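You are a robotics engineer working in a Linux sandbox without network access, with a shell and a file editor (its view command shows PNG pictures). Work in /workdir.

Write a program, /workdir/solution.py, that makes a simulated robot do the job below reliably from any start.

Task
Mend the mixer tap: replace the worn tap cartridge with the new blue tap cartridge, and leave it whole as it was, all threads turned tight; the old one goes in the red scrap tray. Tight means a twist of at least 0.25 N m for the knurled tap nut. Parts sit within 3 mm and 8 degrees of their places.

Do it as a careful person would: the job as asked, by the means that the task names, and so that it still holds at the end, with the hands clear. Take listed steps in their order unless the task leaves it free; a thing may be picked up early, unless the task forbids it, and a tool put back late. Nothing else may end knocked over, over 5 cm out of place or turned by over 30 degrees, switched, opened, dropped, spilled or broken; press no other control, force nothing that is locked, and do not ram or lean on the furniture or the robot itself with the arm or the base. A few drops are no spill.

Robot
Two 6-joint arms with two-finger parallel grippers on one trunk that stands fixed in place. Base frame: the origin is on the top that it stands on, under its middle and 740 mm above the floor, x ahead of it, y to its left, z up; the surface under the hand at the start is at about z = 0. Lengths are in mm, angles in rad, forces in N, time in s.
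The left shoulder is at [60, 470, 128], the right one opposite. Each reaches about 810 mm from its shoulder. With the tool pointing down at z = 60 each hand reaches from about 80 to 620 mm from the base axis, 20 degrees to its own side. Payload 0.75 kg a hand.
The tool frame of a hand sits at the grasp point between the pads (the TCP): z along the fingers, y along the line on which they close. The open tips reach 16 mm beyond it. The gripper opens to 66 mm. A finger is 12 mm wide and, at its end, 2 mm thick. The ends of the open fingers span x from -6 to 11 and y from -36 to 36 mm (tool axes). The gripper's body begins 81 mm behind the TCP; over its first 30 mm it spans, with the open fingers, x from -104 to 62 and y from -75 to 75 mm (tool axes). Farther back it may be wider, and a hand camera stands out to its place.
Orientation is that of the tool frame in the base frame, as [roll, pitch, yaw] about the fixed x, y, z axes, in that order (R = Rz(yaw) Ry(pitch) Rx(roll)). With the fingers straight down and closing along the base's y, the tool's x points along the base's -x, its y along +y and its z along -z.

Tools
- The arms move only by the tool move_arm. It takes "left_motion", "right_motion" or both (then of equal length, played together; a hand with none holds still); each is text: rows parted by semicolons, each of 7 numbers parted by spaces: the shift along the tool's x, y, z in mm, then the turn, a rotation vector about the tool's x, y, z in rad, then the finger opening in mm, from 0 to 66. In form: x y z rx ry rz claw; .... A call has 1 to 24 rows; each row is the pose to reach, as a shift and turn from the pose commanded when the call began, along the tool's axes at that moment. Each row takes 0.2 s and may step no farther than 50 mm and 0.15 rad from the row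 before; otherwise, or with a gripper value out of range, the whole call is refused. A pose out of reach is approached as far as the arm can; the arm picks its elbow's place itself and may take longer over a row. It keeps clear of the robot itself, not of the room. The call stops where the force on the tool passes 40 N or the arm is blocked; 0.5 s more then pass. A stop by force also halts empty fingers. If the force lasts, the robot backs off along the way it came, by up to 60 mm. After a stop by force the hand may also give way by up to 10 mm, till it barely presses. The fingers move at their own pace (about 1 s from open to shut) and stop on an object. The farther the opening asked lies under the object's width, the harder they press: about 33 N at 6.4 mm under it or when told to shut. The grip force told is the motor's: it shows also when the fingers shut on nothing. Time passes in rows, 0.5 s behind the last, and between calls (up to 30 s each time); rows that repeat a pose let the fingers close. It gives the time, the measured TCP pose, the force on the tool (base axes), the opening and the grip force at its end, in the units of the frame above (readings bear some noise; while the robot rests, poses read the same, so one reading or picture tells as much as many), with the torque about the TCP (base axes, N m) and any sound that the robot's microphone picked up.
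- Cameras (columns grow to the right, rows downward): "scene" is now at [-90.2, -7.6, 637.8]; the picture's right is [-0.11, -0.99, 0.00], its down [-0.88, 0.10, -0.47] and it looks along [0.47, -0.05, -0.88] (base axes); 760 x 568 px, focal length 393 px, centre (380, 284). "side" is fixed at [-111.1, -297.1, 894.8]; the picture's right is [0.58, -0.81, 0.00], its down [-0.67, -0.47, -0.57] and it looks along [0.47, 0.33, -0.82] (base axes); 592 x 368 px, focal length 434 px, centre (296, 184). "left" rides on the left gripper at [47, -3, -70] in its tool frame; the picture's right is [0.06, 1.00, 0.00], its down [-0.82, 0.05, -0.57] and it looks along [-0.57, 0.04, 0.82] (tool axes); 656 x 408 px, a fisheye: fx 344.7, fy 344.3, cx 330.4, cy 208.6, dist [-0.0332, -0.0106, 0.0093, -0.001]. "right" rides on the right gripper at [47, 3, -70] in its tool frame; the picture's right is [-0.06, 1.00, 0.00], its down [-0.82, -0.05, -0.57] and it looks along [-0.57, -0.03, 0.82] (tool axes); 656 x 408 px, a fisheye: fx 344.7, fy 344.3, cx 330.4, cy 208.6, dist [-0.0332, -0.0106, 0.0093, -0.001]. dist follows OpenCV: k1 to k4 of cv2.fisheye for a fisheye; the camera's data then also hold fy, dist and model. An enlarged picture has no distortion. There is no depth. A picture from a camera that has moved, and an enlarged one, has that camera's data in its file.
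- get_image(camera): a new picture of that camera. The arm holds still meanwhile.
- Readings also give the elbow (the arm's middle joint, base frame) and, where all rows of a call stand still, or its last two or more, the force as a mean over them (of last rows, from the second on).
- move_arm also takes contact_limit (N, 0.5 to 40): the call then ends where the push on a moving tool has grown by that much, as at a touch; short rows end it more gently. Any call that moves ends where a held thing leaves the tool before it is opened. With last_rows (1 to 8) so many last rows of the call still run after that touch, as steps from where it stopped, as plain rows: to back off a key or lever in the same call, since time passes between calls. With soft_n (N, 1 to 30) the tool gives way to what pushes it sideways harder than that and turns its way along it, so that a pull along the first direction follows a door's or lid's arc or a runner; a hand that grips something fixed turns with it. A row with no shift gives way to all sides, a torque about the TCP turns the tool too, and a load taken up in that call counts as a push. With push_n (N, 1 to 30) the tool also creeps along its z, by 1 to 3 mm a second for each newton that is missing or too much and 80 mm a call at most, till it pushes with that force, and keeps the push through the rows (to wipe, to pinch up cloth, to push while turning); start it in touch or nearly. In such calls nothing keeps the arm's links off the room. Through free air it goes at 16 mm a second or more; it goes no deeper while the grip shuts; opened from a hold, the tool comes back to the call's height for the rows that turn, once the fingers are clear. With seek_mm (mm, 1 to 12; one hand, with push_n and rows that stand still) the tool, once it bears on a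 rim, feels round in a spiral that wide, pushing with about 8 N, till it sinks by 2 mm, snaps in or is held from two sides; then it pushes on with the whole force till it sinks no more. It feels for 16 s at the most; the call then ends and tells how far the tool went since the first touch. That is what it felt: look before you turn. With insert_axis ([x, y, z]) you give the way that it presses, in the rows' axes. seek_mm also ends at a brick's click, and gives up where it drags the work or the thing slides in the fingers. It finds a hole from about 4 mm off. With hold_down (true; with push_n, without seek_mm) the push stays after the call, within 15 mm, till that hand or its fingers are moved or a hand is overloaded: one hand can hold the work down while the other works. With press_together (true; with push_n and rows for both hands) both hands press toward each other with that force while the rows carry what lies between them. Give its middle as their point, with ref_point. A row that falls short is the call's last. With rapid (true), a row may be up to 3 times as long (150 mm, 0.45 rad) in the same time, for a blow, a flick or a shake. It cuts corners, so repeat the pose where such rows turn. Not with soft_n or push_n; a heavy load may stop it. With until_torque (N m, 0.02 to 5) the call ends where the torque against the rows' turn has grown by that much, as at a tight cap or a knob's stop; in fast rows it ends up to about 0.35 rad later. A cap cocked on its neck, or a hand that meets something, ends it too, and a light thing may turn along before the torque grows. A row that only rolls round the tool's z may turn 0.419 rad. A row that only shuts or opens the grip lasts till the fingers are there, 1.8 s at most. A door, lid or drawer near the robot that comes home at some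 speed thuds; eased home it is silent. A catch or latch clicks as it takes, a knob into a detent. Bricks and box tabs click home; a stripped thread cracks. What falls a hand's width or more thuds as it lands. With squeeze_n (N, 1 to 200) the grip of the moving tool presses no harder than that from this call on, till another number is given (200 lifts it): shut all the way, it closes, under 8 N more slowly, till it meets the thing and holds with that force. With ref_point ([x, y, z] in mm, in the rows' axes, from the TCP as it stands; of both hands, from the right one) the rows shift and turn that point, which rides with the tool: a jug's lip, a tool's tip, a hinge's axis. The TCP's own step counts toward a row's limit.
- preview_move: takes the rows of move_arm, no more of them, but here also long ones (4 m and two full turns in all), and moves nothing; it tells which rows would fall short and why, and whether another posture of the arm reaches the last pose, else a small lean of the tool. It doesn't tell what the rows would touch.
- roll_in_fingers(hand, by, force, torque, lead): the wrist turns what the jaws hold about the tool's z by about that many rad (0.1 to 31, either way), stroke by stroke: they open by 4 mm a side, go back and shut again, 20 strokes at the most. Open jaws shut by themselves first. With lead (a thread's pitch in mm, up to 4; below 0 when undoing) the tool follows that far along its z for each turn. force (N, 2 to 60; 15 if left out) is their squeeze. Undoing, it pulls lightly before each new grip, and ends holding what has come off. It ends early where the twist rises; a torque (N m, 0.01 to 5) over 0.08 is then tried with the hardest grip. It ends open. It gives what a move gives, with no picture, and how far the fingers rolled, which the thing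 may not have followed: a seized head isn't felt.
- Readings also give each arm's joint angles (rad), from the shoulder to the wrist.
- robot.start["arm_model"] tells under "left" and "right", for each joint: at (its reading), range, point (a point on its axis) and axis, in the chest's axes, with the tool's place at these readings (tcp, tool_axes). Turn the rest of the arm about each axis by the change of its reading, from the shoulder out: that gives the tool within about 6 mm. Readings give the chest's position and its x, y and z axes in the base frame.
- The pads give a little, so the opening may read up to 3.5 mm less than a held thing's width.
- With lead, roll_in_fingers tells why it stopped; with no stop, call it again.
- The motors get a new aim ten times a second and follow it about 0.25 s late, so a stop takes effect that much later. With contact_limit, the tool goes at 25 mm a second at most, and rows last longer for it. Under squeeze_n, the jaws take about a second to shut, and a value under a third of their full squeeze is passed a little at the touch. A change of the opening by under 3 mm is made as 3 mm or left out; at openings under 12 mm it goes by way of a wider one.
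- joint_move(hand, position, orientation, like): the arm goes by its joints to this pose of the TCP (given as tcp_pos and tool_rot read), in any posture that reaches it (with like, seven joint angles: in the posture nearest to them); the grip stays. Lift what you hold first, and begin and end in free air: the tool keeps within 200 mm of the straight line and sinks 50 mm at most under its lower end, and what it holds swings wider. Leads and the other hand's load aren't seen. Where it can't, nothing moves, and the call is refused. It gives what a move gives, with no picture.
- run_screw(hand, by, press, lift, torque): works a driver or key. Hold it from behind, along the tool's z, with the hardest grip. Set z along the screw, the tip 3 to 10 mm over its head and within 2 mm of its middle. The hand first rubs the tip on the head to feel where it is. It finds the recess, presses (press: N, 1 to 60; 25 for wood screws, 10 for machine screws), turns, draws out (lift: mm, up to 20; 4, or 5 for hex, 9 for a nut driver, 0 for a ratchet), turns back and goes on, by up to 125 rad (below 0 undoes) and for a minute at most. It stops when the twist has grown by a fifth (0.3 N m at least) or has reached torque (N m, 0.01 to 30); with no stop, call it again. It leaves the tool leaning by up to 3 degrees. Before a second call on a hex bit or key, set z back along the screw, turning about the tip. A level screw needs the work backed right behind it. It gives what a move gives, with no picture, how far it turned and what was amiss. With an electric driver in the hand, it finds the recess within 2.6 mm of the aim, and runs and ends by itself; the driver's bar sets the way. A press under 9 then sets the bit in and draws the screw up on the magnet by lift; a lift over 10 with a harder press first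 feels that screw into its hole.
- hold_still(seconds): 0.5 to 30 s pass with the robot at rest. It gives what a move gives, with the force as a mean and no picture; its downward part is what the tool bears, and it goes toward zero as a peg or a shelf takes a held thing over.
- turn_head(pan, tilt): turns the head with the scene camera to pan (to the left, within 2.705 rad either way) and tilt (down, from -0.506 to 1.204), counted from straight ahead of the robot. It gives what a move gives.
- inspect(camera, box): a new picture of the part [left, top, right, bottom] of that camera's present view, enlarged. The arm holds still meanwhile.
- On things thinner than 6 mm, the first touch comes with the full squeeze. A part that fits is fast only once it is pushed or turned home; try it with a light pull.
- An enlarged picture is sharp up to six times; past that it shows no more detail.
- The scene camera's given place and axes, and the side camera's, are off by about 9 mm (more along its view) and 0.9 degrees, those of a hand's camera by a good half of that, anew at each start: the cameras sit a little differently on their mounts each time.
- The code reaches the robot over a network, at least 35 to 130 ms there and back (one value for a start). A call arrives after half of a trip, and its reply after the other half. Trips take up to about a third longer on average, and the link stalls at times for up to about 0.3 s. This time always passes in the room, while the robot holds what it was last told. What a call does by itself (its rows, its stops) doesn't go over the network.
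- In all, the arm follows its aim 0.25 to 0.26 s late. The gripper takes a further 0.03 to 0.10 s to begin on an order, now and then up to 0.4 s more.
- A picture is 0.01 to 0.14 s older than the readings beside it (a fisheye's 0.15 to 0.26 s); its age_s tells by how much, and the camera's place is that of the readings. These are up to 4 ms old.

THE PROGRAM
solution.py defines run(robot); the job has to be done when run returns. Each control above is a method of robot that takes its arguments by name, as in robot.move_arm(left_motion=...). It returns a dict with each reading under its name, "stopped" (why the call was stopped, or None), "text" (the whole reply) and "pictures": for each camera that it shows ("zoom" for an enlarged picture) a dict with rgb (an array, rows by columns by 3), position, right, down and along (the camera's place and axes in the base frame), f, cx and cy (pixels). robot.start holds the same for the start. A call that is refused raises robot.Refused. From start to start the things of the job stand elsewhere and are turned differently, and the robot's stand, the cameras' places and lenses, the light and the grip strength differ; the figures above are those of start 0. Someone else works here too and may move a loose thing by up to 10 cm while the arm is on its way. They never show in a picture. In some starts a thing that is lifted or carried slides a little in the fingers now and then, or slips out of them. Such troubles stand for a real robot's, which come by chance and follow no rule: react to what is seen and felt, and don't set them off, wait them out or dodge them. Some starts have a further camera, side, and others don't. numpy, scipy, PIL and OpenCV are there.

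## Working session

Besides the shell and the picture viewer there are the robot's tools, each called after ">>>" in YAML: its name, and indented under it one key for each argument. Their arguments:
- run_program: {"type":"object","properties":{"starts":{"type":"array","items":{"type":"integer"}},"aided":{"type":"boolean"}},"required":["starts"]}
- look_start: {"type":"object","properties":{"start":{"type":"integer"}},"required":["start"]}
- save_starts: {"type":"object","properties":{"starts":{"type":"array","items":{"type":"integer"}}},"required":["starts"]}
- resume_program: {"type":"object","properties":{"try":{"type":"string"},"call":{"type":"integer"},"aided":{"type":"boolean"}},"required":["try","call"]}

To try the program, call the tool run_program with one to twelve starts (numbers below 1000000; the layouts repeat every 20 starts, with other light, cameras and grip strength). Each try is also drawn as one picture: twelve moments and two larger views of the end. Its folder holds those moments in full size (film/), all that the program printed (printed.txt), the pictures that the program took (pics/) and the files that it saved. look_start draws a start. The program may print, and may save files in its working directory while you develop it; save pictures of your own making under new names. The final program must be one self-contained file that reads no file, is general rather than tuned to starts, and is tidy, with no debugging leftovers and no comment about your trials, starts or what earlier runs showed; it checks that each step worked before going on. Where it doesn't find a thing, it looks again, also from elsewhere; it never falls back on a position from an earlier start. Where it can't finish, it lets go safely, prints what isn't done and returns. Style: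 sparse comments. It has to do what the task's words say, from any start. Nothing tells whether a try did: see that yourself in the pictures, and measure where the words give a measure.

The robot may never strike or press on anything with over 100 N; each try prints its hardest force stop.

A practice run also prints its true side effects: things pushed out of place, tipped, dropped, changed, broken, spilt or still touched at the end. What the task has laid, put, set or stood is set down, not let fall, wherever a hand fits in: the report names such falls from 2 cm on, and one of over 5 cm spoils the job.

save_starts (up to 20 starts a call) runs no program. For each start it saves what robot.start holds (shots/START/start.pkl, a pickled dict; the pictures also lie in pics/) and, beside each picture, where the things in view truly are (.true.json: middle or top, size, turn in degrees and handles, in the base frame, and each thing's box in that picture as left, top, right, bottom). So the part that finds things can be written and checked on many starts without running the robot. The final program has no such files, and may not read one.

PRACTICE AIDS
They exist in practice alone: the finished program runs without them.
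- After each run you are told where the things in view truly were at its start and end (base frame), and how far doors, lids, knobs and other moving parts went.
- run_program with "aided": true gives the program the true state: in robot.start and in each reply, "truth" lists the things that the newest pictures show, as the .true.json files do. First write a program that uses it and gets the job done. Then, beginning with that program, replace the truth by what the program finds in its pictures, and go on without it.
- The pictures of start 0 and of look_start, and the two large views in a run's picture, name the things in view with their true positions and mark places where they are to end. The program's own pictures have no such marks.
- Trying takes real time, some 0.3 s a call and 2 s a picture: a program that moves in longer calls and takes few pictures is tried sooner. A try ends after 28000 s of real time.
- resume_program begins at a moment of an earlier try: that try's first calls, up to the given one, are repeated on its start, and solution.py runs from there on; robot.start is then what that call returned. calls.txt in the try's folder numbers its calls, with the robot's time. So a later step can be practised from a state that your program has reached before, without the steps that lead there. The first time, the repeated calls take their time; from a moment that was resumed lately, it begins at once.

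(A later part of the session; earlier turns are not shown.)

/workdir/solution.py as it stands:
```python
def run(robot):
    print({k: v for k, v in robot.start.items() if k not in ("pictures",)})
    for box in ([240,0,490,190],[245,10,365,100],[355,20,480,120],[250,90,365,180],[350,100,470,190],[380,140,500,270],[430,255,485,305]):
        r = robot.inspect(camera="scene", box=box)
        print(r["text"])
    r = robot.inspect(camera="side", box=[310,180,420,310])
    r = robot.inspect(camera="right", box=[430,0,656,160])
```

View /workdir/pics/all_a.png

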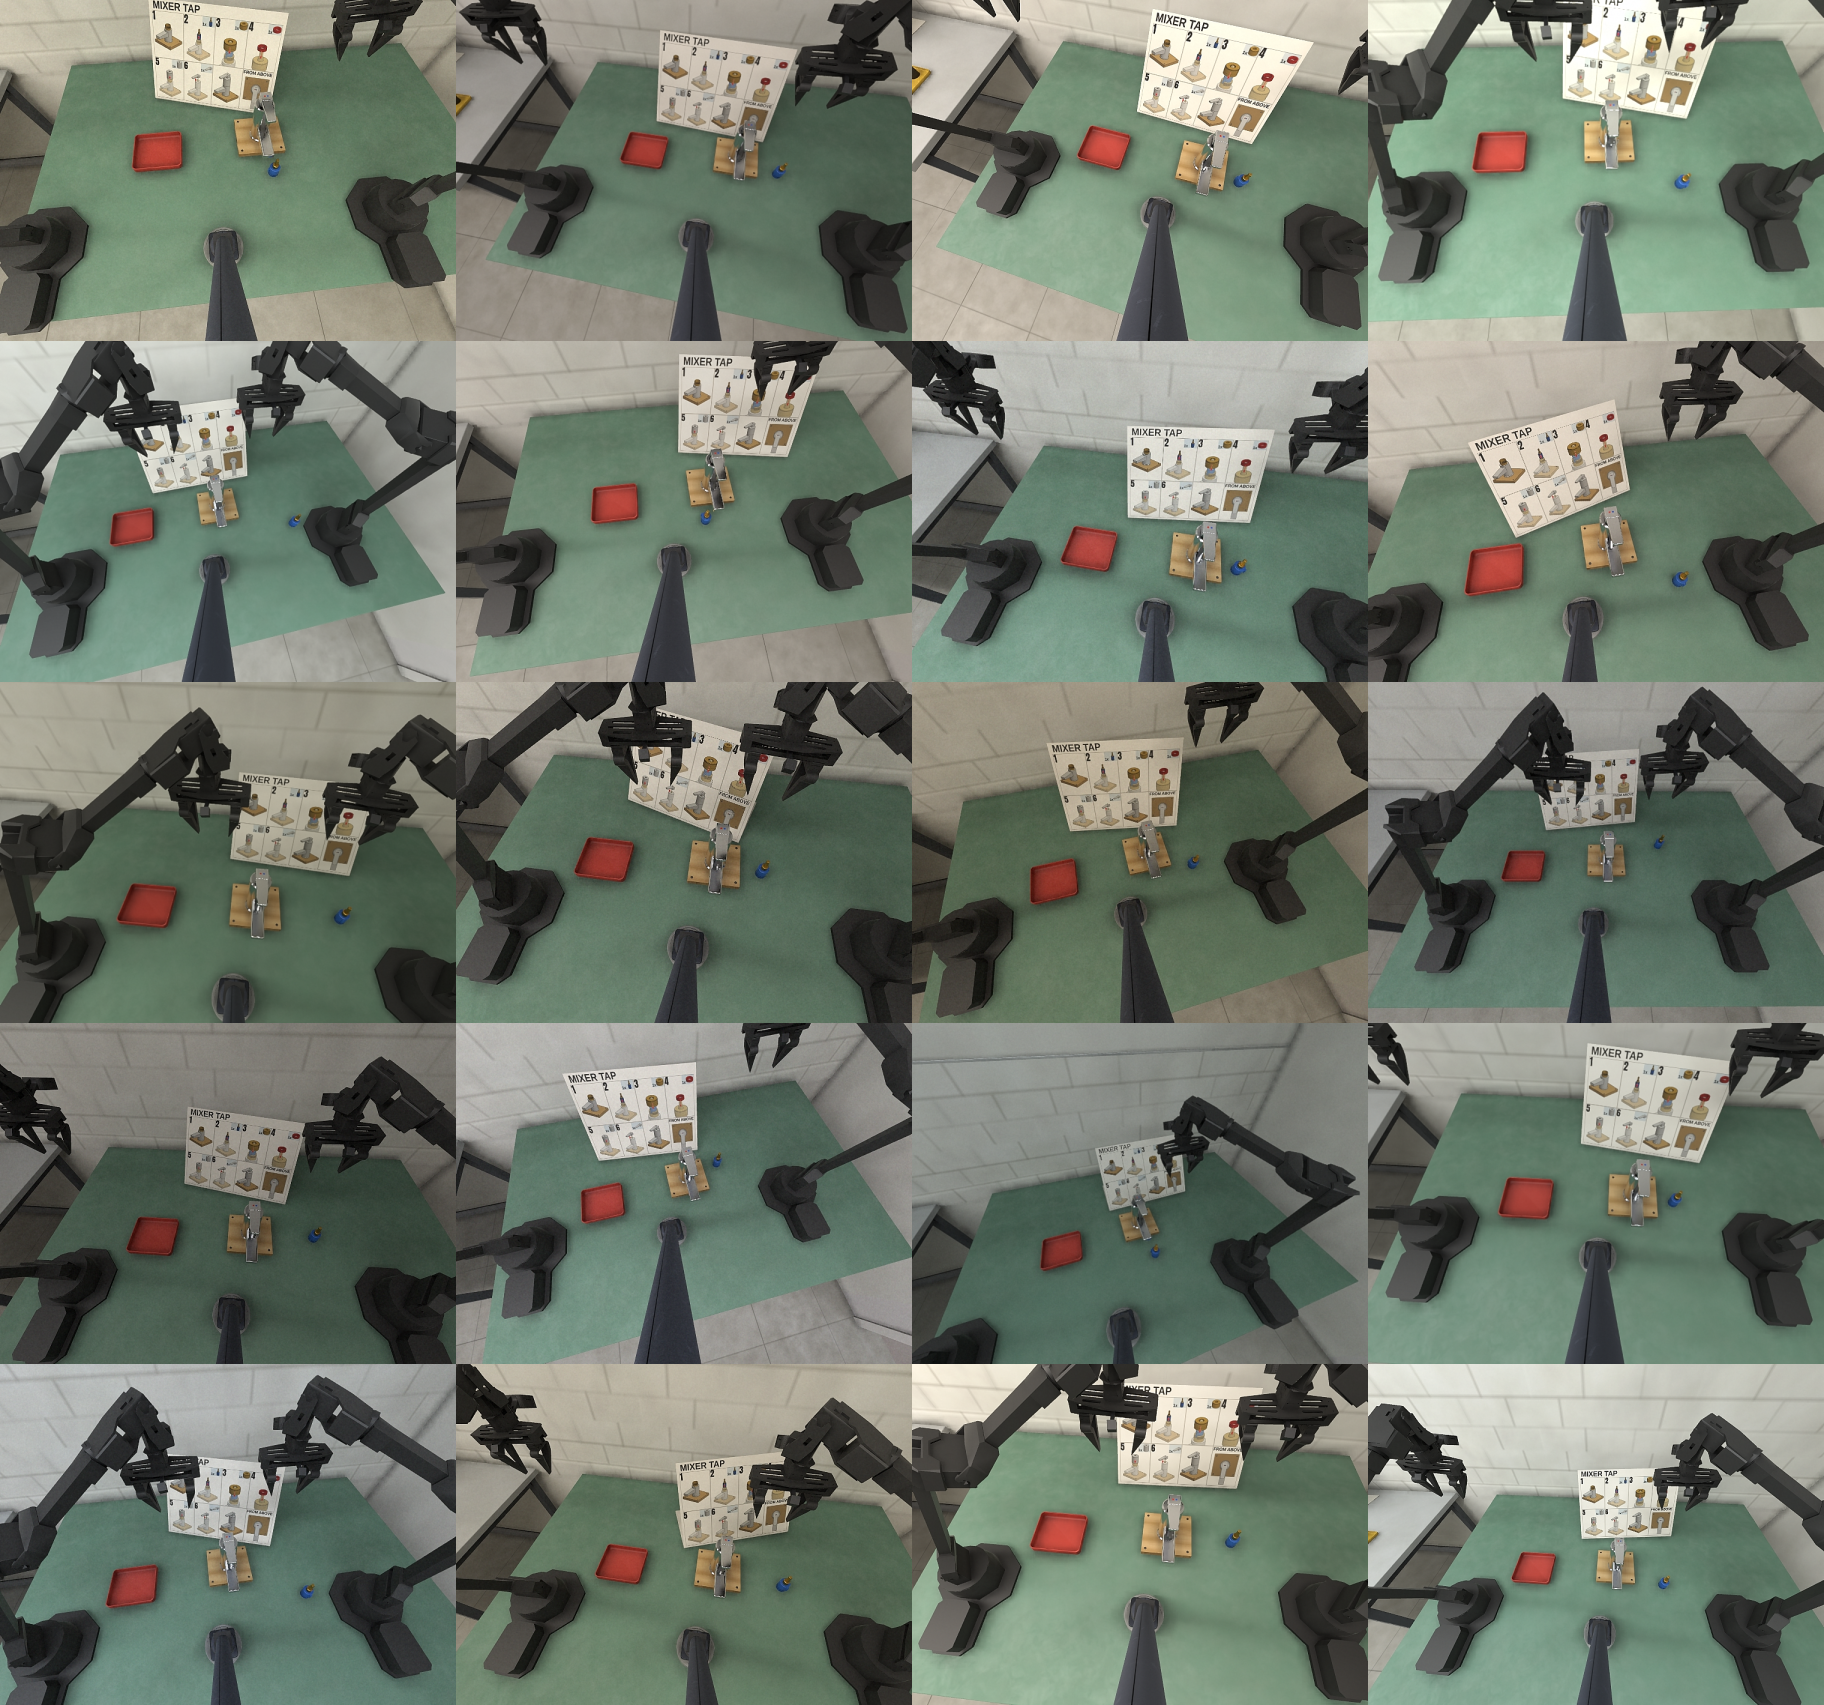

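```bash
mkdir -p /workdir/dev; cd /workdir; cat > dev/base0.py <<'EOF'
import numpy as np, cv2, pickle, time, os
from scipy.spatial.transform import Rotation as Rot

DOWN = np.diag([-1.0, 1.0, -1.0])
def Rz(a): return Rot.from_rotvec([0, 0, a]).as_matrix()
def Ry(a): return Rot.from_rotvec([0, a, 0]).as_matrix()
def Rx(a): return Rot.from_rotvec([a, 0, 0]).as_matrix()
np.set_printoptions(precision=2, suppress=True, linewidth=200)
LOG = []
class Arm:
    def __init__(s, robot, side):
        s.robot, s.side = robot, side
        s.take(robot.start)
        s.claw = 66.0 if s.width > 64 else 0.0
    def take(s, r):
        s.last = r
        k = s.side + "_"
        if k + "tcp_pos" in r:
            s.p = np.array(r[k + "tcp_pos"], float)
            s.R = Rot.from_euler("xyz", r[k + "tool_rot"]).as_matrix()
            s.width = r[k + "grip_width"]; s.F = np.array(r[k + "wrist_force"]); s.T = np.array(r[k + "wrist_torque"])
            s.gf = r[k + "grip_force"]; s.q = np.array(r[k + "joint angles"])
        return r
    def show(s, tag=""):
        extra = [l for l in s.last["text"].split("\n") if not l.startswith(("left_", "right_", "chest", "head", "time"))]
        print(f"{tag:14s} t={s.last.get('time')} p={s.p} tilt={np.degrees(Rot.from_matrix(s.R @ DOWN.T).as_rotvec())} w={s.width} gf={s.gf} F={s.F} T={s.T} stop={s.last['stopped']} {extra}")
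    def rows(s, rows, **kw):
        txt = "; ".join(" ".join(f"{v:.4f}" for v in r) for r in rows)
        return s.take(s.robot.move_arm(**{s.side + "_motion": txt}, **kw))
    def by(s, d=(0, 0, 0), w=(0, 0, 0), claw=None, step=30.0, hold=0, **kw):
        if claw is not None: s.claw = claw
        d = s.R.T @ np.array(d, float); w = s.R.T @ np.array(w, float)
        n = int(max(1, np.ceil(np.linalg.norm(d) / step), np.ceil(np.linalg.norm(w) / 0.14)))
        rows = [[*(d * i / n), *(w * i / n), s.claw] for i in range(1, n + 1)]
        return s.rows(rows + [rows[-1]] * hold, **kw)
    def to(s, p, R=None, **kw):
        w = np.zeros(3) if R is None else Rot.from_matrix(R @ s.R.T).as_rotvec()
        return s.by(np.array(p) - s.p, w, **kw)
    def pic(s, tag, cam=None, box=None):
        cam = cam or s.side
        r = s.robot.inspect(camera=cam, box=box) if box else s.robot.get_image(camera=cam)
        pic = r["pictures"]["zoom" if box else cam]
        LOG.append(dict(tag=tag, pic=pic, p=s.p.copy(), R=s.R.copy(), q=s.q.copy(), width=s.width, truth=r.get("truth")))
        return r
def dump():
    pickle.dump(LOG, open("log.pkl", "wb"))
def truth(r, name):
    for t in r.get("truth") or []:
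        if name in t["name"] and "centre" in t: return t
EOF
cat > dev/e1.py <<'EOF'
def run(robot):
    print(os.getcwd())
    a = Arm(robot, "right")
    tap = np.array(truth(robot.start, "dome")["centre"]); tap[2] = 0
    t0 = time.time()
    r = a.to(tap + [-60, 0, 300], DOWN); a.show("go"); print(r["text"], r.keys(), list(r["pictures"].keys()), time.time() - t0)
    r = a.pic("a"); print(r["text"], r.keys(), {k: v for k, v in r["pictures"]["right"].items() if k != "rgb"}, time.time() - t0)
    r = a.pic("az", box=[130, 0, 530, 300]); print(r["text"], {k: v for k, v in r["pictures"]["zoom"].items() if k != "rgb"}, time.time() - t0)
    for i, (d, R) in enumerate([([0, 0, 300], DOWN), ([0, 0, 230], DOWN), ([0, 0, 230], Rz(0.8) @ DOWN), ([0, 0, 230], Rz(1.57) @ DOWN), ([0, 0, 230], Rz(-0.8) @ DOWN), ([0, 0, 230], Rz(-1.57) @ DOWN)]):
        a.to(tap + d, R); a.show("go")
        a.to(tap + d, R); a.show("go2")
        a.pic(f"b{i}")
        a.pic(f"b{i}z", box=[130, 0, 530, 300])
    a.to(tap + [-80, -150, 200], DOWN); a.show("go")
    for c in (66, 50, 30, 14, 0):
        a.by(claw=c); a.show("claw")
        a.pic(f"c{c}")
        a.pic(f"c{c}z", box=[170, 80, 490, 280])
    for d in ([1, 0, 0], [1, 0, 0], [1, 0, 0], [1, 0, 0], [1, 0, 0], [-1, 0, 0], [-1, 0, 0], [-1, 0, 0], [-1, 0, 0], [-1, 0, 0], [0, 2, 0], [0, 2, 0], [0, 2, 0], [0, -2, 0], [0, -2, 0], [0, -2, 0], [0, 0, 2], [0, 0, 2], [0, 0, 2], [0, 0, -2], [0, 0, -2], [0, 0, -2]):
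        a.by(d); a.show(str(d))
    print(time.time() - t0)
    dump()
EOF
cat dev/base0.py dev/e1.py > solution.py
```

```text
(no output)
```

>>> run_program:
  starts: [1]
  aided: true

```text
start 1: the program ran to its end; ended at 47 s after 65 calls; force stops 0; side effects: none; picture: runs/003_start1/film.png
truly, at the start (base frame, mm): blue tap cartridge middle [260.0, -246.0, 40.0], turned 42.0 degrees; chrome dome middle [300.0, -100.0, 131.0], turned -90.0 degrees; mixer lever middle [266.0, -100.0, 178.0], turned -90.0 degrees; red scrap tray top [270.0, 230.0, 4.0], turned -90.0 degrees; mixer tap leaflet middle [497.0, 7.0, 133.0], turned -94.0 degrees; red scrap tray middle [270.0, 230.0, 13.0], turned -90.0 degrees
truly, at the end (base frame, mm): blue tap cartridge middle [260.0, -246.0, 40.0], turned 42.0 degrees; chrome dome middle [300.0, -100.0, 131.0], turned -90.0 degrees; mixer lever middle [266.0, -100.0, 178.0], turned -90.0 degrees; red scrap tray top [270.0, 230.0, 4.0], turned -90.0 degrees; mixer tap leaflet middle [497.0, 7.0, 133.0], turned -94.0 degrees; red scrap tray middle [270.0, 230.0, 13.0], turned -90.0 degrees
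ol's z of: [2.094, -3.84]"]
[0, 2, 0]      t=37.6 p=[ 220.7 -250.4  198.2] tilt=[ 0.09 -0.11  0.03] w=0.0 gf=21.5 F=[ 2.   1.4 -0.2] T=[-0.09  0.06  0.02] stop=None ["right joints allow a turn about the tool's z of: [2.094, -4.014]"]
[0, 2, 0]      t=38.4 p=[ 220.2 -249.7  198.2] tilt=[ 0.09 -0.11  0.03] w=0.0 gf=21.5 F=[-0.9 -1.9 -1.5] T=[ 0.03 -0.06 -0.02] stop=None ["right joints allow a turn about the tool's z of: [2.094, -4.014]"]
[0, 2, 0]      t=39.2 p=[ 219.6 -248.7  198.6] tilt=[ 0.09 -0.11  0.03] w=0.0 gf=22.3 F=[-1.7 -2.8 -2. ] T=[-0.07  0.05 -0.03] stop=None ["right joints allow a turn about the tool's z of: [2.094, -4.014]"]
[0, -2, 0]     t=40.0 p=[ 219.4 -248.3  198.8] tilt=[ 0.21 -0.23  0.03] w=0.0 gf=21.9 F=[-0.6 -1.2 -1.7] T=[-0.04 -0.03  0.01] stop=None ["right joints allow a turn about the tool's z of: [2.094, -4.014]"]
[0, -2, 0]     t=40.8 p=[ 219.9 -248.5  198.9] tilt=[ 0.21 -0.23  0.03] w=0.0 gf=22.6 F=[ 1.1  0.5 -0.7] T=[ 0.02 -0.01 -0.02] stop=None ["right joints allow a turn about the tool's z of: [2.094, -4.014]"]
[0, -2, 0]     t=41.6 p=[ 219.7 -250.2  198. ] tilt=[ 0.02 -0.11 -0.02] w=0.0 gf=21.7 F=[2.4 3.8 1. ] T=[-0.05  0.07 -0.02] stop=None ["right joints allow a turn about the tool's z of: [2.094, -3.84]"]
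[0, 0, 2]      t=42.5 p=[ 219.8 -250.5  198. ] tilt=[ 0.02 -0.   -0.02] w=0.0 gf=21.7 F=[ 0.   1.3 -2. ] T=[ 0.14 -0.14  0.  ] stop=None ["right joints allow a turn about the tool's z of: [2.094, -3.84]"]
[0, 0, 2]      t=43.2 p=[ 219.1 -251.1  198.5] tilt=[-0.21  0.11 -0.02] w=0.0 gf=21.7 F=[ 0.5  0.2 -3.4] T=[ 0.14 -0.11  0.02] stop=None ["right joints allow a turn about the tool's z of: [2.094, -4.014]"]
[0, 0, 2]      t=44.1 p=[ 219.4 -250.7  201.1] tilt=[-0.21  0.11 -0.02] w=0.0 gf=22.0 F=[-0.2  0.3 -2.8] T=[ 0.13 -0.13  0.01] stop=None ["right joints allow a turn about the tool's z of: [2.094, -3.84]"]
[0, 0, -2]     t=44.9 p=[ 219.8 -250.9  201.2] tilt=[-0.09  0.11 -0.02] w=0.0 gf=22.3 F=[1.9 2.2 0.9] T=[-0.11  0.07 -0.02] stop=None ["right joints allow a turn about the tool's z of: [2.094, -3.84]"]
[0, 0, -2]     t=45.7 p=[ 220.3 -250.3  201.1] tilt=[ 0.09 -0.11 -0.03] w=0.0 gf=21.8 F=[1.9 2.8 3. ] T=[-0.17  0.08 -0.04] stop=None ["right joints allow a turn about the tool's z of: [2.094, -3.84]"]
[0, 0, -2]     t=46.5 p=[ 220.3 -250.2  199.2] tilt=[ 0.09 -0.11 -0.03] w=0.0 gf=21.6 F=[2.4 3.2 2.3] T=[-0.18  0.1  -0.03] stop=None ["right joints allow a turn about the tool's z of: [2.094, -3.84]"]
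51.82086777687073
```

```bash
cd /workdir; sed 's/\["right joints allow.*//' runs/003_start1/printed.txt | cut -c1-600 | head -110; ls runs/003_start1 runs/003_start1/pics | head -30
```

```text
/workdir/runs/003_start1
go             t=1.6 p=[ 239.  -101.1  298.5] tilt=[-0.02  0.11 -0.09] w=66.0 gf=0.1 F=[-2.7 -5.9 -4.5] T=[ 0.17 -0.01  0.  ] stop=None 
time: 1.6
left_tcp_pos: [300.5, 470.4, 325.1]
left_tool_rot: [-3.14, -0.012, -3.142]
left_wrist_force: [-0.1, -0.6, -2.1]
left_wrist_torque: [-0.05, -0.12, 0.0]
left_grip_width: 66.0
left_grip_force: 0.0
left_joint angles: [-0.003, -0.333, 0.0, 1.587, 0.002, 1.901, -0.003]
left_elbow: [18.0, 470.0, 431.0]
right_tcp_pos: [239.0, -101.1, 298.5]
right_tool_rot: [3.142, -0.002, 3.14]
right_wrist_force: [-2.7, -5.9, -4.5]
right_wrist_torque: [0.17, -0.01, 0.0]
right_grip_width: 66.0
right_grip_force: 0.1
right_joint angles: [1.119, 0.223, 0.0, 1.04, 0.002, 1.88, 1.119]
right_elbow: [113.9, -358.0, 406.9]
right joints allow a turn about the tool's z of: [1.92, -4.189]
chest position: [0.0, -0.0, 128.0]
chest axes: [[1.0, 0.0, 0.0], [0.0, 1.0, 0.0], [0.0, 0.0, 1.0]]
head pan, tilt: [0.176, 1.114] dict_keys(['stopped', 'text', 'time', 'left_tcp_pos', 'left_tool_rot', 'left_wrist_force', 'left_wrist_torque', 'left_grip_width', 'left_grip_force', 'left_joint angles', 'left_elbow', 'right_tcp_pos', 'right_tool_rot', 'right_wrist_force', 'right_wrist_torque', 'right_grip_width', 'right_grip_force', 'right_joint angles', 'right_elbow', "right joints allow a turn about the tool's z of", 'chest position', 'chest axes', 'head pan, tilt', 'truth', 'pictures']) [] 1.0937085151672363
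taken dict_keys(['stopped', 'text', 'taken', 'truth', 'pictures']) {'position': array([191.4, -96.7, 368.4]), 'right': array([0.06, 1.  , 0.  ]), 'down': array([ 0.82, -0.05,  0.57]), 'along': array([ 0.57, -0.04, -0.82]), 'f': 344.7, 'cx': 330.4, 'cy': 208.6, 'fy': 344.3, 'dist': array([-0.03, -0.01,  0.01, -0.  ]), 'model': 'fisheye', 'age_s': 0.168} 2.026245355606079
1.18 times; it has an f, cx and cy of its own {'position': array([191.5, -96.5, 368.5]), 'right': array([0.06, 1.  , 0.  ]), 'down': array([ 0.82, -0.05,  0.57]), 'along': array([ 0.57, -0.04, -0.82]), 'f': 406.5, 'cx': 328.7, 'cy': 435.2, 'age_s': 0.178} 2.8910422325134277
go             t=3.0 p=[299.2 -98.4 301.3] tilt=[ 0.09 -0.29 -0.09] w=66.0 gf=0.0 F=[-4.6 -7.3 -5.4] T=[ 0.18 -0.05  0.  ] stop=None 
go2            t=3.8 p=[300.1 -98.8 301.4] tilt=[ 0.09 -0.29 -0.09] w=66.0 gf=0.1 F=[-1.1 -1.  -0.3] T=[ 0.06 -0.06  0.  ] stop=None 
go             t=5.2 p=[301.2 -99.6 220.9] tilt=[-1.29  0.92 -0.08] w=66.0 gf=0.0 F=[5.4 7.4 1.6] T=[-0.17  0.04 -0.02] stop=None 
go2            t=6.0 p=[ 300.5 -100.8  229. ] tilt=[-0.09  0.29  0.21] w=66.0 gf=0.0 F=[3.5 6.5 1.9] T=[-0.15  0.15  0.01] stop=None 
go             t=8.1 p=[ 300.8 -100.8  229.6] tilt=[ 0.03  0.01 45.47] w=66.0 gf=0.1 F=[ 2.1  2.2 -1.2] T=[-0.06  0.11  0.  ] stop=None 
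go2            t=8.9 p=[300.6 -99.9 231.3] tilt=[ 0.18 -0.18 45.81] w=66.0 gf=0.1 F=[ 0.  -0.1 -2.5] T=[ 0.13 -0.09 -0.04] stop=None 
go             t=10.9 p=[299.2 -99.7 231.6] tilt=[-0.12 -0.21 90.22] w=66.0 gf=0.1 F=[ 1.   1.5 -1.8] T=[ 0.1  -0.02 -0.04] stop=None 
go2            t=11.7 p=[299.4 -99.5 231.7] tilt=[ 0.11 -0.34 90.22] w=66.0 gf=0.1 F=[3.9 6.  3.3] T=[-0.17  0.04 -0.02] stop=None 
go             t=15.9 p=[ 300.1 -100.7  230.4] tilt=[ -0.03   0.01 -45.53] w=66.0 gf=0.1 F=[ 0.  -1.3 -2.5] T=[ 0.14 -0.07  0.03] stop=None 
go2            t=16.7 p=[ 300.  -100.8  230.5] tilt=[  0.03  -0.01 -45.93] w=66.0 gf=0.0 F=[-2.7 -2.1 -3.9] T=[ 0.17 -0.08  0.01] stop=None 
go             t=18.8 p=[299.9 -99.7 232.5] tilt=[  0.3   -0.03 -90.1 ] w=66.0 gf=0.0 F=[-0.2 -0.4  0.1] T=[-0.06  0.04 -0.02] stop=None 
go2            t=19.6 p=[299.4 -99.1 232. ] tilt=[  0.29   0.34 -90.1 ] w=66.0 gf=0.2 F=[ 0.  -0.2  1.5] T=[-0.03 -0.06 -0.01] stop=None 
go             t=22.9 p=[ 219.9 -249.4  198.4] tilt=[-0.21  0.23 -0.02] w=66.0 gf=0.1 F=[1.6 3.2 1.4] T=[-0.16  0.04  0.  ] stop=None 
claw           t=23.7 p=[ 219.6 -249.8  197.9] tilt=[-0.21  0.23 -0.02] w=66.0 gf=0.1 F=[1.7 3.9 1.3] T=[-0.18  0.1   0.  ] stop=None 
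claw           t=24.9 p=[ 219.6 -249.9  197.9] tilt=[-0.09  0.23 -0.02] w=49.9 gf=0.0 F=[2.3 3.1 1.3] T=[-0.11  0.02  0.02] stop=None 
claw           t=26.1 p=[ 219.6 -249.9  197.9] tilt=[-0.09  0.23 -0.02] w=30.0 gf=0.0 F=[1.9 3.8 0.8] T=[-0.07  0.08  0.  ] stop=None 
claw           t=27.3 p=[ 219.8 -250.3  197.9] tilt=[-0.21 -0.    0.03] w=13.9 gf=0.0 F=[ 1.5  2.1 -1.8] T=[ 0.11 -0.04 -0.01] stop=None 
claw           t=28.6 p=[ 220.  -250.1  197.9] tilt=[-0.09 -0.    0.03] w=0.0 gf=21.7 F=[2.4 3.8 1.7] T=[-0.17  0.09 -0.05] stop=None 
[1, 0, 0]      t=29.6 p=[ 220.6 -250.3  197.9] tilt=[-0.09 -0.    0.03] w=0.0 gf=21.9 F=[1.7 2.1 1. ] T=[-0.17  0.09 -0.03] stop=None 
[1, 0, 0]      t=30.4 p=[ 221.1 -250.7  197.9] tilt=[-0.09 -0.    0.03] w=0.0 gf=22.1 F=[2.2 2.9 0.8] T=[-0.19  0.04  0.  ] stop=None 
[1, 0, 0]      t=31.2 p=[ 222.4 -251.5  197.7] tilt=[-0.09 -0.    0.03] w=0.0 gf=22.3 F=[0.8 1.  1.1] T=[-0.17  0.1   0.  ] stop=None 
[1, 0, 0]      t=32.0 p=[ 223.  -251.9  198. ] tilt=[-0.03 -0.    0.03] w=0.0 gf=21.9 F=[0.8 0.7 0. ] T=[-0.18  0.09 -0.06] stop=None 
[1, 0, 0]      t=32.8 p=[ 224.3 -252.7  198. ] tilt=[-0.03 -0.    0.03] w=0.0 gf=21.9 F=[-0.8 -1.1 -0.7] T=[-0.17  0.1   0.  ] stop=None 
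[-1, 0, 0]     t=33.6 p=[ 224.4 -252.7  198. ] tilt=[-0.03 -0.11  0.03] w=0.0 gf=22.0 F=[-0.1 -0.1  0.3] T=[-0.1   0.05  0.01] stop=None 
[-1, 0, 0]     t=34.4 p=[ 224.4 -252.7  198.1] tilt=[-0.03 -0.11  0.03] w=0.0 gf=22.0 F=[1.  0.3 0.1] T=[-0.1   0.03 -0.01] stop=None 
[-1, 0, 0]     t=35.2 p=[ 222.9 -251.4  198. ] tilt=[-0.03 -0.11  0.03] w=0.0 gf=21.8 F=[0.4 1.3 0.4] T=[-0.1   0.03  0.03] stop=None 
[-1, 0, 0]     t=36.0 p=[ 222.9 -251.4  198. ] tilt=[-0.03 -0.11  0.03] w=0.0 gf=21.8 F=[2.4 2.  0.7] T=[-0.08  0.03  0.03] stop=None 
[-1, 0, 0]     t=36.8 p=[ 221.4 -250.5  197.8] tilt=[-0.03 -0.11  0.03] w=0.0 gf=22.5 F=[1.9 2.1 1.3] T=[-0.05  0.02  0.01] stop=None 
[0, 2, 0]      t=37.6 p=[ 220.7 -250.4  198.2] tilt=[ 0.09 -0.11  0.03] w=0.0 gf=21.5 F=[ 2.   1.4 -0.2] T=[-0.09  0.06  0.02] stop=None 
[0, 2, 0]      t=38.4 p=[ 220.2 -249.7  198.2] tilt=[ 0.09 -0.11  0.03] w=0.0 gf=21.5 F=[-0.9 -1.9 -1.5] T=[ 0.03 -0.06 -0.02] stop=None 
[0, 2, 0]      t=39.2 p=[ 219.6 -248.7  198.6] tilt=[ 0.09 -0.11  0.03] w=0.0 gf=22.3 F=[-1.7 -2.8 -2. ] T=[-0.07  0.05 -0.03] stop=None 
[0, -2, 0]     t=40.0 p=[ 219.4 -248.3  198.8] tilt=[ 0.21 -0.23  0.03] w=0.0 gf=21.9 F=[-0.6 -1.2 -1.7] T=[-0.04 -0.03  0.01] stop=None 
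[0, -2, 0]     t=40.8 p=[ 219.9 -248.5  198.9] tilt=[ 0.21 -0.23  0.03] w=0.0 gf=22.6 F=[ 1.1  0.5 -0.7] T=[ 0.02 -0.01 -0.02] stop=None 
[0, -2, 0]     t=41.6 p=[ 219.7 -250.2  198. ] tilt=[ 0.02 -0.11 -0.02] w=0.0 gf=21.7 F=[2.4 3.8 1. ] T=[-0.05  0.07 -0.02] stop=None 
[0, 0, 2]      t=42.5 p=[ 219.8 -250.5  198. ] tilt=[ 0.02 -0.   -0.02] w=0.0 gf=21.7 F=[ 0.   1.3 -2. ] T=[ 0.14 -0.14  0.  ] stop=None 
[0, 0, 2]      t=43.2 p=[ 219.1 -251.1  198.5] tilt=[-0.21  0.11 -0.02] w=0.0 gf=21.7 F=[ 0.5  0.2 -3.4] T=[ 0.14 -0.11  0.02] stop=None 
[0, 0, 2]      t=44.1 p=[ 219.4 -250.7  201.1] tilt=[-0.21  0.11 -0.02] w=0.0 gf=22.0 F=[-0.2  0.3 -2.8] T=[ 0.13 -0.13  0.01] stop=None 
[0, 0, -2]     t=44.9 p=[ 219.8 -250.9  201.2] tilt=[-0.09  0.11 -0.02] w=0.0 gf=22.3 F=[1.9 2.2 0.9] T=[-0.11  0.07 -0.02] stop=None 
[0, 0, -2]     t=45.7 p=[ 220.3 -250.3  201.1] tilt=[ 0.09 -0.11 -0.03] w=0.0 gf=21.8 F=[1.9 2.8 3. ] T=[-0.17  0.08 -0.04] stop=None 
[0, 0, -2]     t=46.5 p=[ 220.3 -250.2  199.2] tilt=[ 0.09 -0.11 -0.03] w=0.0 gf=21.6 F=[2.4 3.2 2.3] T=[-0.18  0.1  -0.03] stop=None 
51.82086777687073
runs/003_start1:
calls.txt
film
film.png
log.pkl
pics
printed.txt
solution.py

runs/003_start1/pics:
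000_left.json
000_left.png
000_right.json
000_right.png
000_scene.json
000_scene.png
000_side.json
000_side.png
002_right.json
002_right.png
003_zoom.json
003_zoom.png
006_right.json
006_right.png
007_zoom.json
007_zoom.png
011_right.json
011_right.png
012_zoom.json
012_zoom.png
```

```bash
cd /workdir; cat > dev/mont.py <<'EOF'
import sys,pickle,cv2,numpy as np
def mont(ims, cols, w=None, names=None):
    out=[]
    for i,im in enumerate(ims):
        if w: im=cv2.resize(im,(w,int(im.shape[0]*w/im.shape[1])),interpolation=cv2.INTER_AREA)
        im=np.ascontiguousarray(im).copy()
        if names: cv2.putText(im,str(names[i]),(4,14),0,0.5,(0,255,255),1)
        out.append(im)
    H=max(i.shape[0] for i in out); W=max(i.shape[1] for i in out)
    out=[np.pad(i,((0,H-i.shape[0]),(0,W-i.shape[1]),(0,0))) for i in out]
    while len(out)%cols: out.append(np.zeros_like(out[0]))
    return np.vstack([np.hstack(out[i:i+cols]) for i in range(0,len(out),cols)])
if __name__=="__main__":
    L=pickle.load(open(sys.argv[1]+'/log.pkl','rb'))
    cols=int(sys.argv[2]); w=int(sys.argv[3]); tags=sys.argv[4:]
    S=[e for e in L if not tags or e['tag'] in tags]
    cv2.imwrite('/workdir/pics/m.png',mont([e['pic']['rgb'][:,:,::-1] for e in S],cols,w,[e['tag'] for e in S]))
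EOF
python3 dev/mont.py runs/003_start1 3 520 a b0 b1 b2 b3 b5 az b0z b1z c66 c30 c0
```

```text
(no output)
```

View /workdir/pics/m.png

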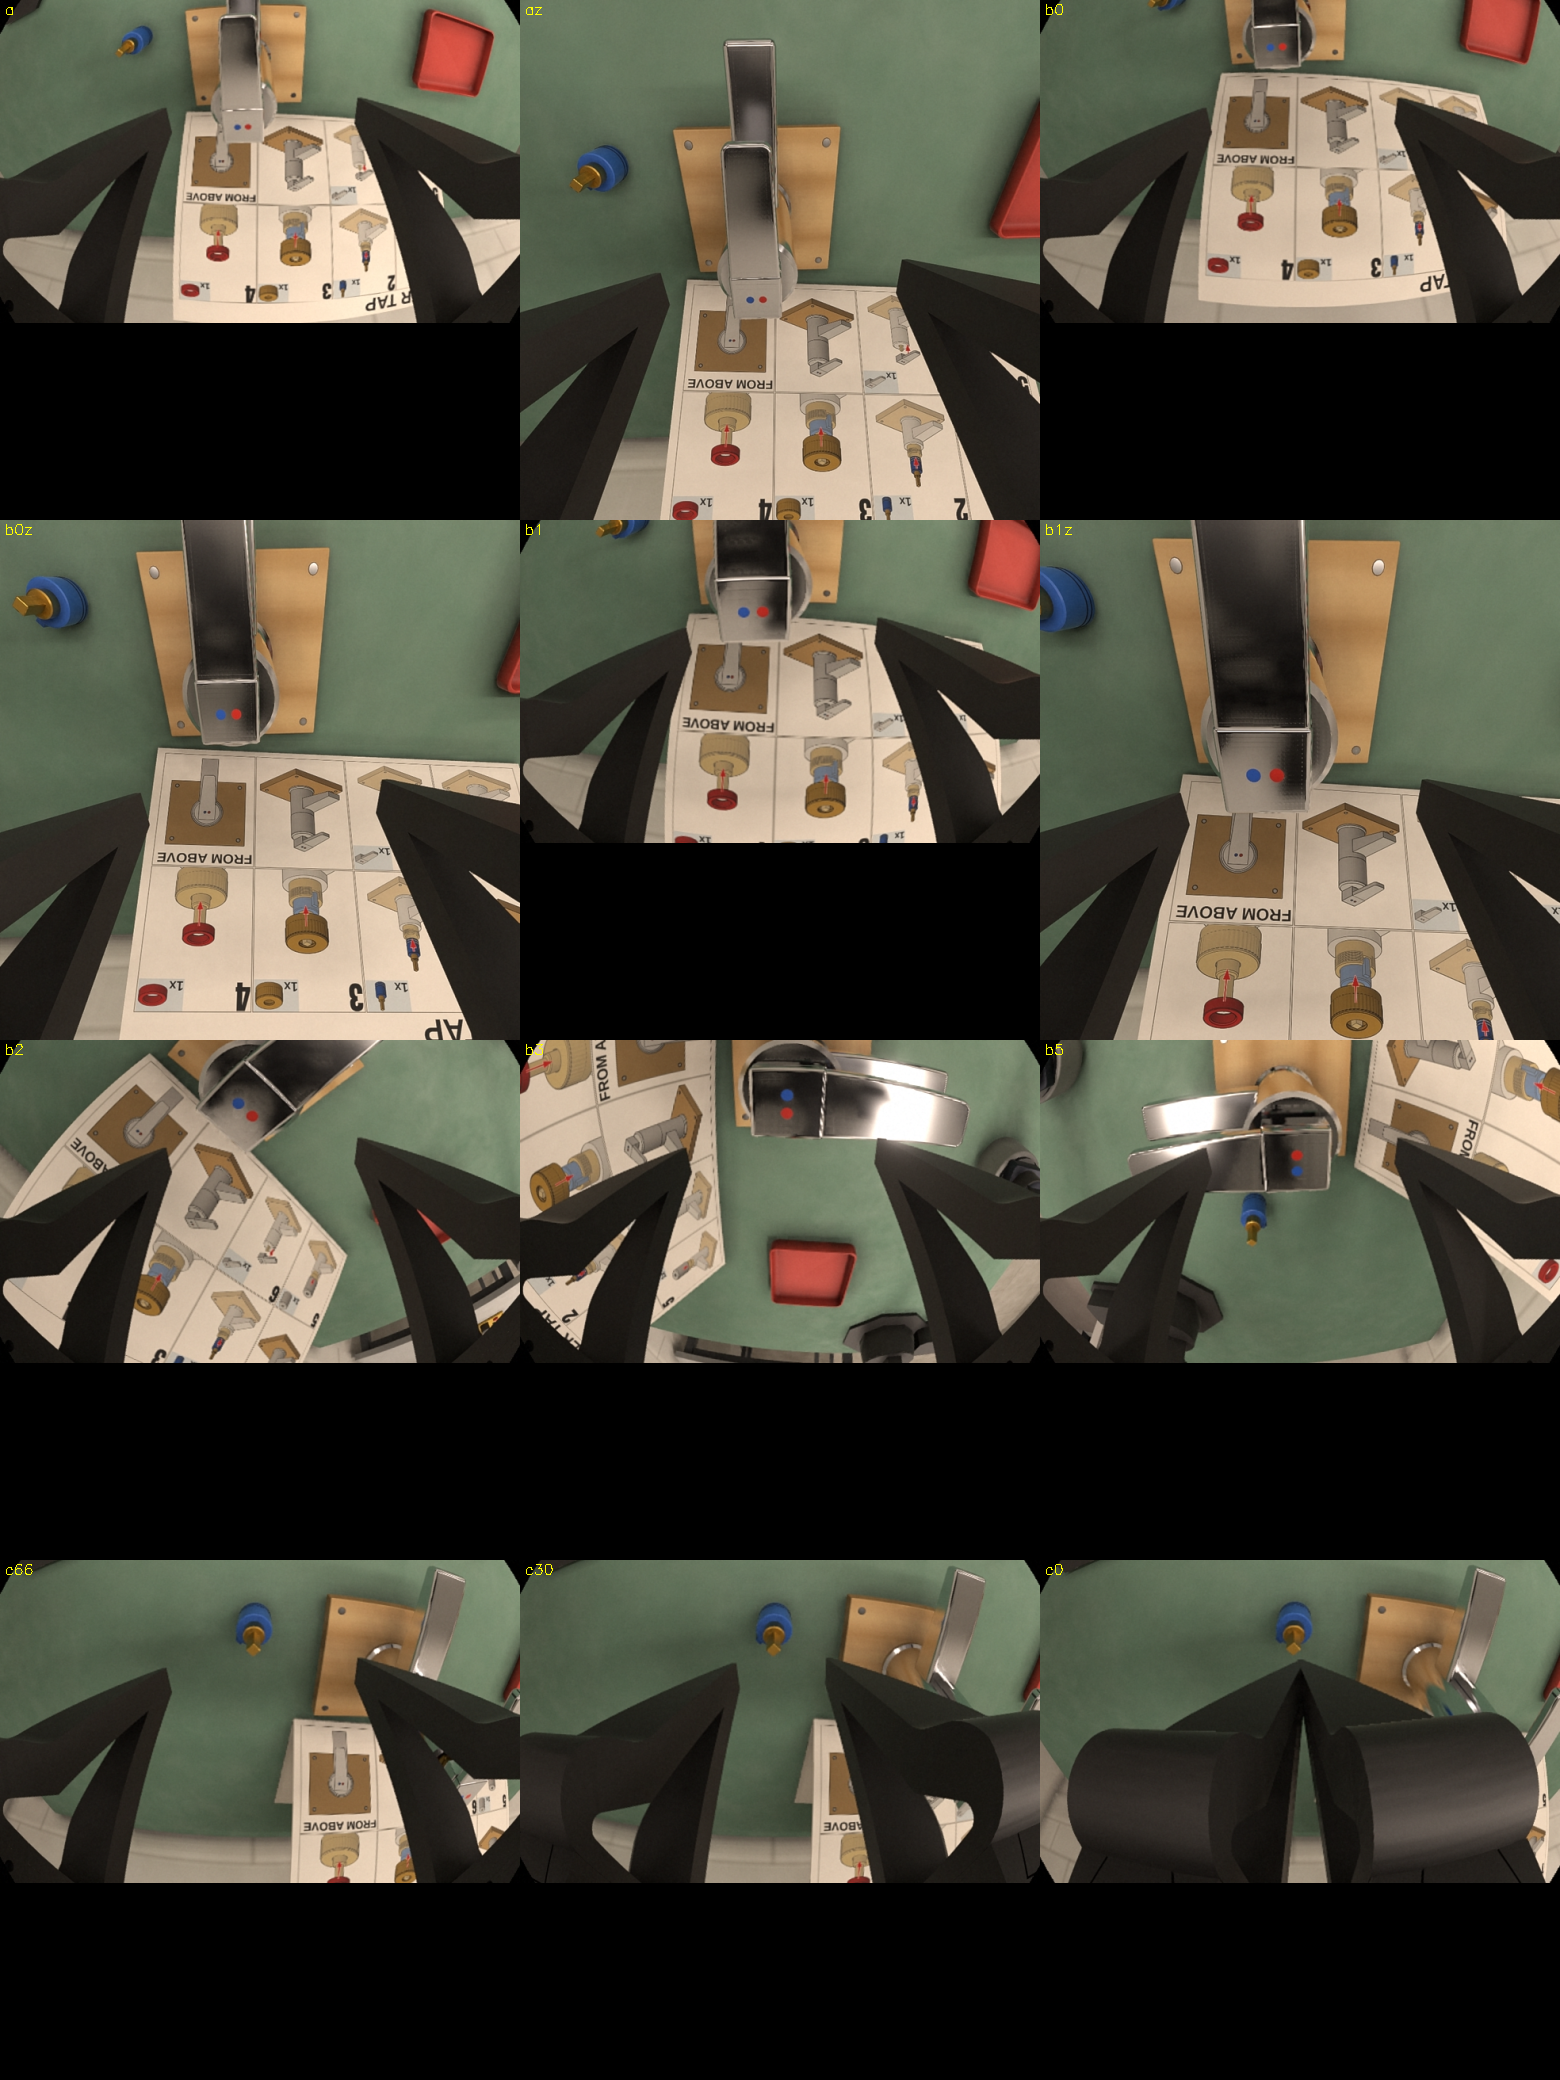

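```bash
cd /workdir; python3 - <<'EOF'
import json,numpy as np,cv2,pickle
c=json.load(open('runs/002_start0/pics/006_zoom.json')); print(c)
def ray(c,u,v):
    d=np.array(c['right'])*(u-c['cx'])/c['f']+np.array(c['down'])*(v-c['cy'])/c['f']+np.array(c['along']); return d
def hit(c,u,v,z):
    d=ray(c,u,v); p=np.array(c['position']); return p+d*(z-p[2])/d[2]
for z in (15,18,20):
  print(z,[hit(c,u,v,z).round(1) for u,v in [(162,260),(476,235),(536,480),(196,513),(189,275),(221,485),(505,460)]])
print([hit(c,u,v,0).round(1) for u,v in [(530,499),(198,530)]])
print([hit(c,u,v,188).round(1) for u,v in [(386,88),(408,87)]])
L=pickle.load(open('runs/003_start1/log.pkl','rb'))
S={e['tag']:e for e in L}
for t in ['c66z','c14z','b0z']: print({k:v for k,v in S[t]['pic'].items() if k!='rgb'}, S[t]['pic']['rgb'].shape)
def g(t): return (255*(S[t]['pic']['rgb'][:,:,::-1]/255.)**0.6).astype(np.uint8)
cv2.imwrite('pics/m.png',np.hstack([g('c66z'),g('c14z')]))
EOF
```

```text
{'position': [-90.2, -7.6, 637.8], 'right': [-0.1086, -0.9941, 0.0], 'down': [-0.8786, 0.0959, -0.4678], 'along': [0.465, -0.0508, -0.8838], 'f': 1715.5, 'cx': 117.8, 'cy': 629.2, 'age_s': 0.035}
15 [array([427.8, -84.8,  15. ]), array([ 426.6, -232.6,   15. ]), array([ 290.2, -230.3,   15. ]), array([289.5, -82.6,  15. ]), array([417.6, -96.1,  15. ]), array([302.4, -95.1,  15. ]), array([ 301.7, -219.2,   15. ])]
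18 [array([425.3, -84.4,  18. ]), array([ 424.1, -231.5,   18. ]), array([ 288.3, -229.2,   18. ]), array([287.7, -82.2,  18. ]), array([415.2, -95.7,  18. ]), array([300.5, -94.7,  18. ]), array([ 299.8, -218.2,   18. ])]
20 [array([423.6, -84.2,  20. ]), array([ 422.5, -230.8,   20. ]), array([ 287.1, -228.5,   20. ]), array([286.5, -82. ,  20. ]), array([413.6, -95.4,  20. ]), array([299.2, -94.4,  20. ]), array([ 298.6, -217.5,   20. ])]
[array([ 289.9, -230.9,    0. ]), array([290. , -84.1,   0. ])]
[array([ 352.9, -152.1,  188. ]), array([ 352.5, -160. ,  188. ])]
{'position': array([ 172. , -245.8,  267.5]), 'right': array([ 0.0603,  0.9982, -0.0029]), 'down': array([ 0.8187, -0.0478,  0.5723]), 'along': array([ 0.5711, -0.0369, -0.8201]), 'f': 610.5, 'cx': 328.8, 'cy': 389.6, 'age_s': 0.184} (656, 656, 3)
{'position': array([ 172. , -246.3,  267.4]), 'right': array([ 0.0606,  0.9981, -0.0031]), 'down': array([ 0.8173, -0.0478,  0.5743]), 'along': array([ 0.573 , -0.0374, -0.8187]), 'f': 610.5, 'cx': 328.8, 'cy': 389.6, 'age_s': 0.178} (656, 656, 3)
{'position': array([251.6, -94.9, 370.9]), 'right': array([0.063 , 0.998 , 0.0023]), 'down': array([ 0.8138, -0.0527,  0.5787]), 'along': array([ 0.5777, -0.0346, -0.8155]), 'f': 406.5, 'cx': 328.7, 'cy': 435.2, 'age_s': 0.171} (656, 656, 3)
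```

View /workdir/pics/m.png

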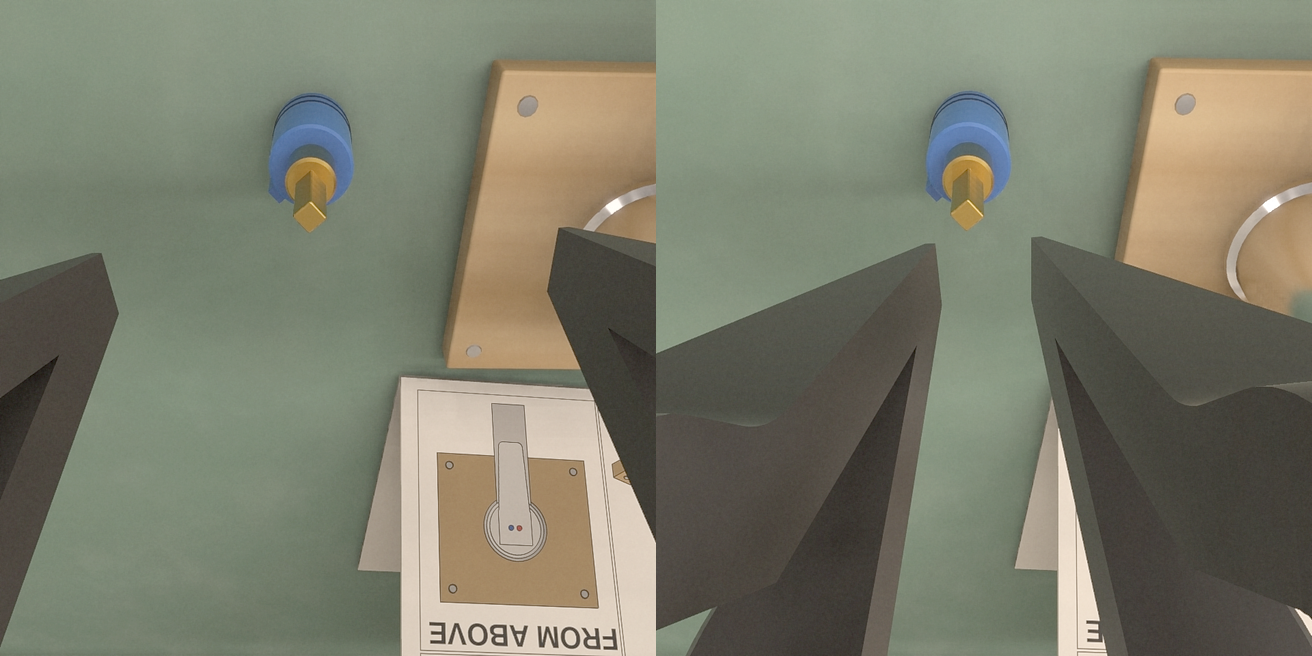

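```bash
cd /workdir; cat > dev/fitboard0.py <<'EOF'
import sys,pickle,cv2,numpy as np
from scipy.spatial.transform import Rotation as Rot
from scipy.optimize import least_squares
from scipy.ndimage import map_coordinates, gaussian_filter
np.set_printoptions(precision=2,suppress=True,linewidth=200)
def campose(pic):
    R=np.array([pic['right'],pic['down'],pic['along']],float).T
    u,s,v=np.linalg.svd(R); return u@v,np.array(pic['position'],float)
def proj(pic,R,t,P):
    q=(P-t)@R
    return np.stack([pic['f']*q[...,0]/q[...,2]+pic['cx'],pic['f']*q[...,1]/q[...,2]+pic['cy']],-1)
L=pickle.load(open('runs/003_start1/log.pkl','rb'))
S={e['tag']:e for e in L}
tap=np.array([300,-100,0.])
ims=[]
for t in ['az','b0z','b1z','b2z','b3z','b5z']:
    pic=S[t]['pic']; R,p=campose(pic)
    im=pic['rgb'].astype(np.float32)+8
    c=(im[...,0]-im[...,1])/(im[...,0]+im[...,1])
    v=cv2.cvtColor(np.clip(128+c*600,0,255).astype(np.uint8),cv2.COLOR_GRAY2BGR)
    P=tap+np.array([[-70,-75,20],[70,-75,20],[70,75,20],[-70,75,20.]])
    cv2.polylines(v,[proj(pic,R,p,P).round().astype(np.int32)],True,(0,0,255),1)
    ims.append(v[:450])
sys.path.insert(0,'dev'); from mont import mont
cv2.imwrite('pics/m.png',mont(ims,3,450))
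EOF
python3 dev/fitboard0.py
```

```text
(no output)
```

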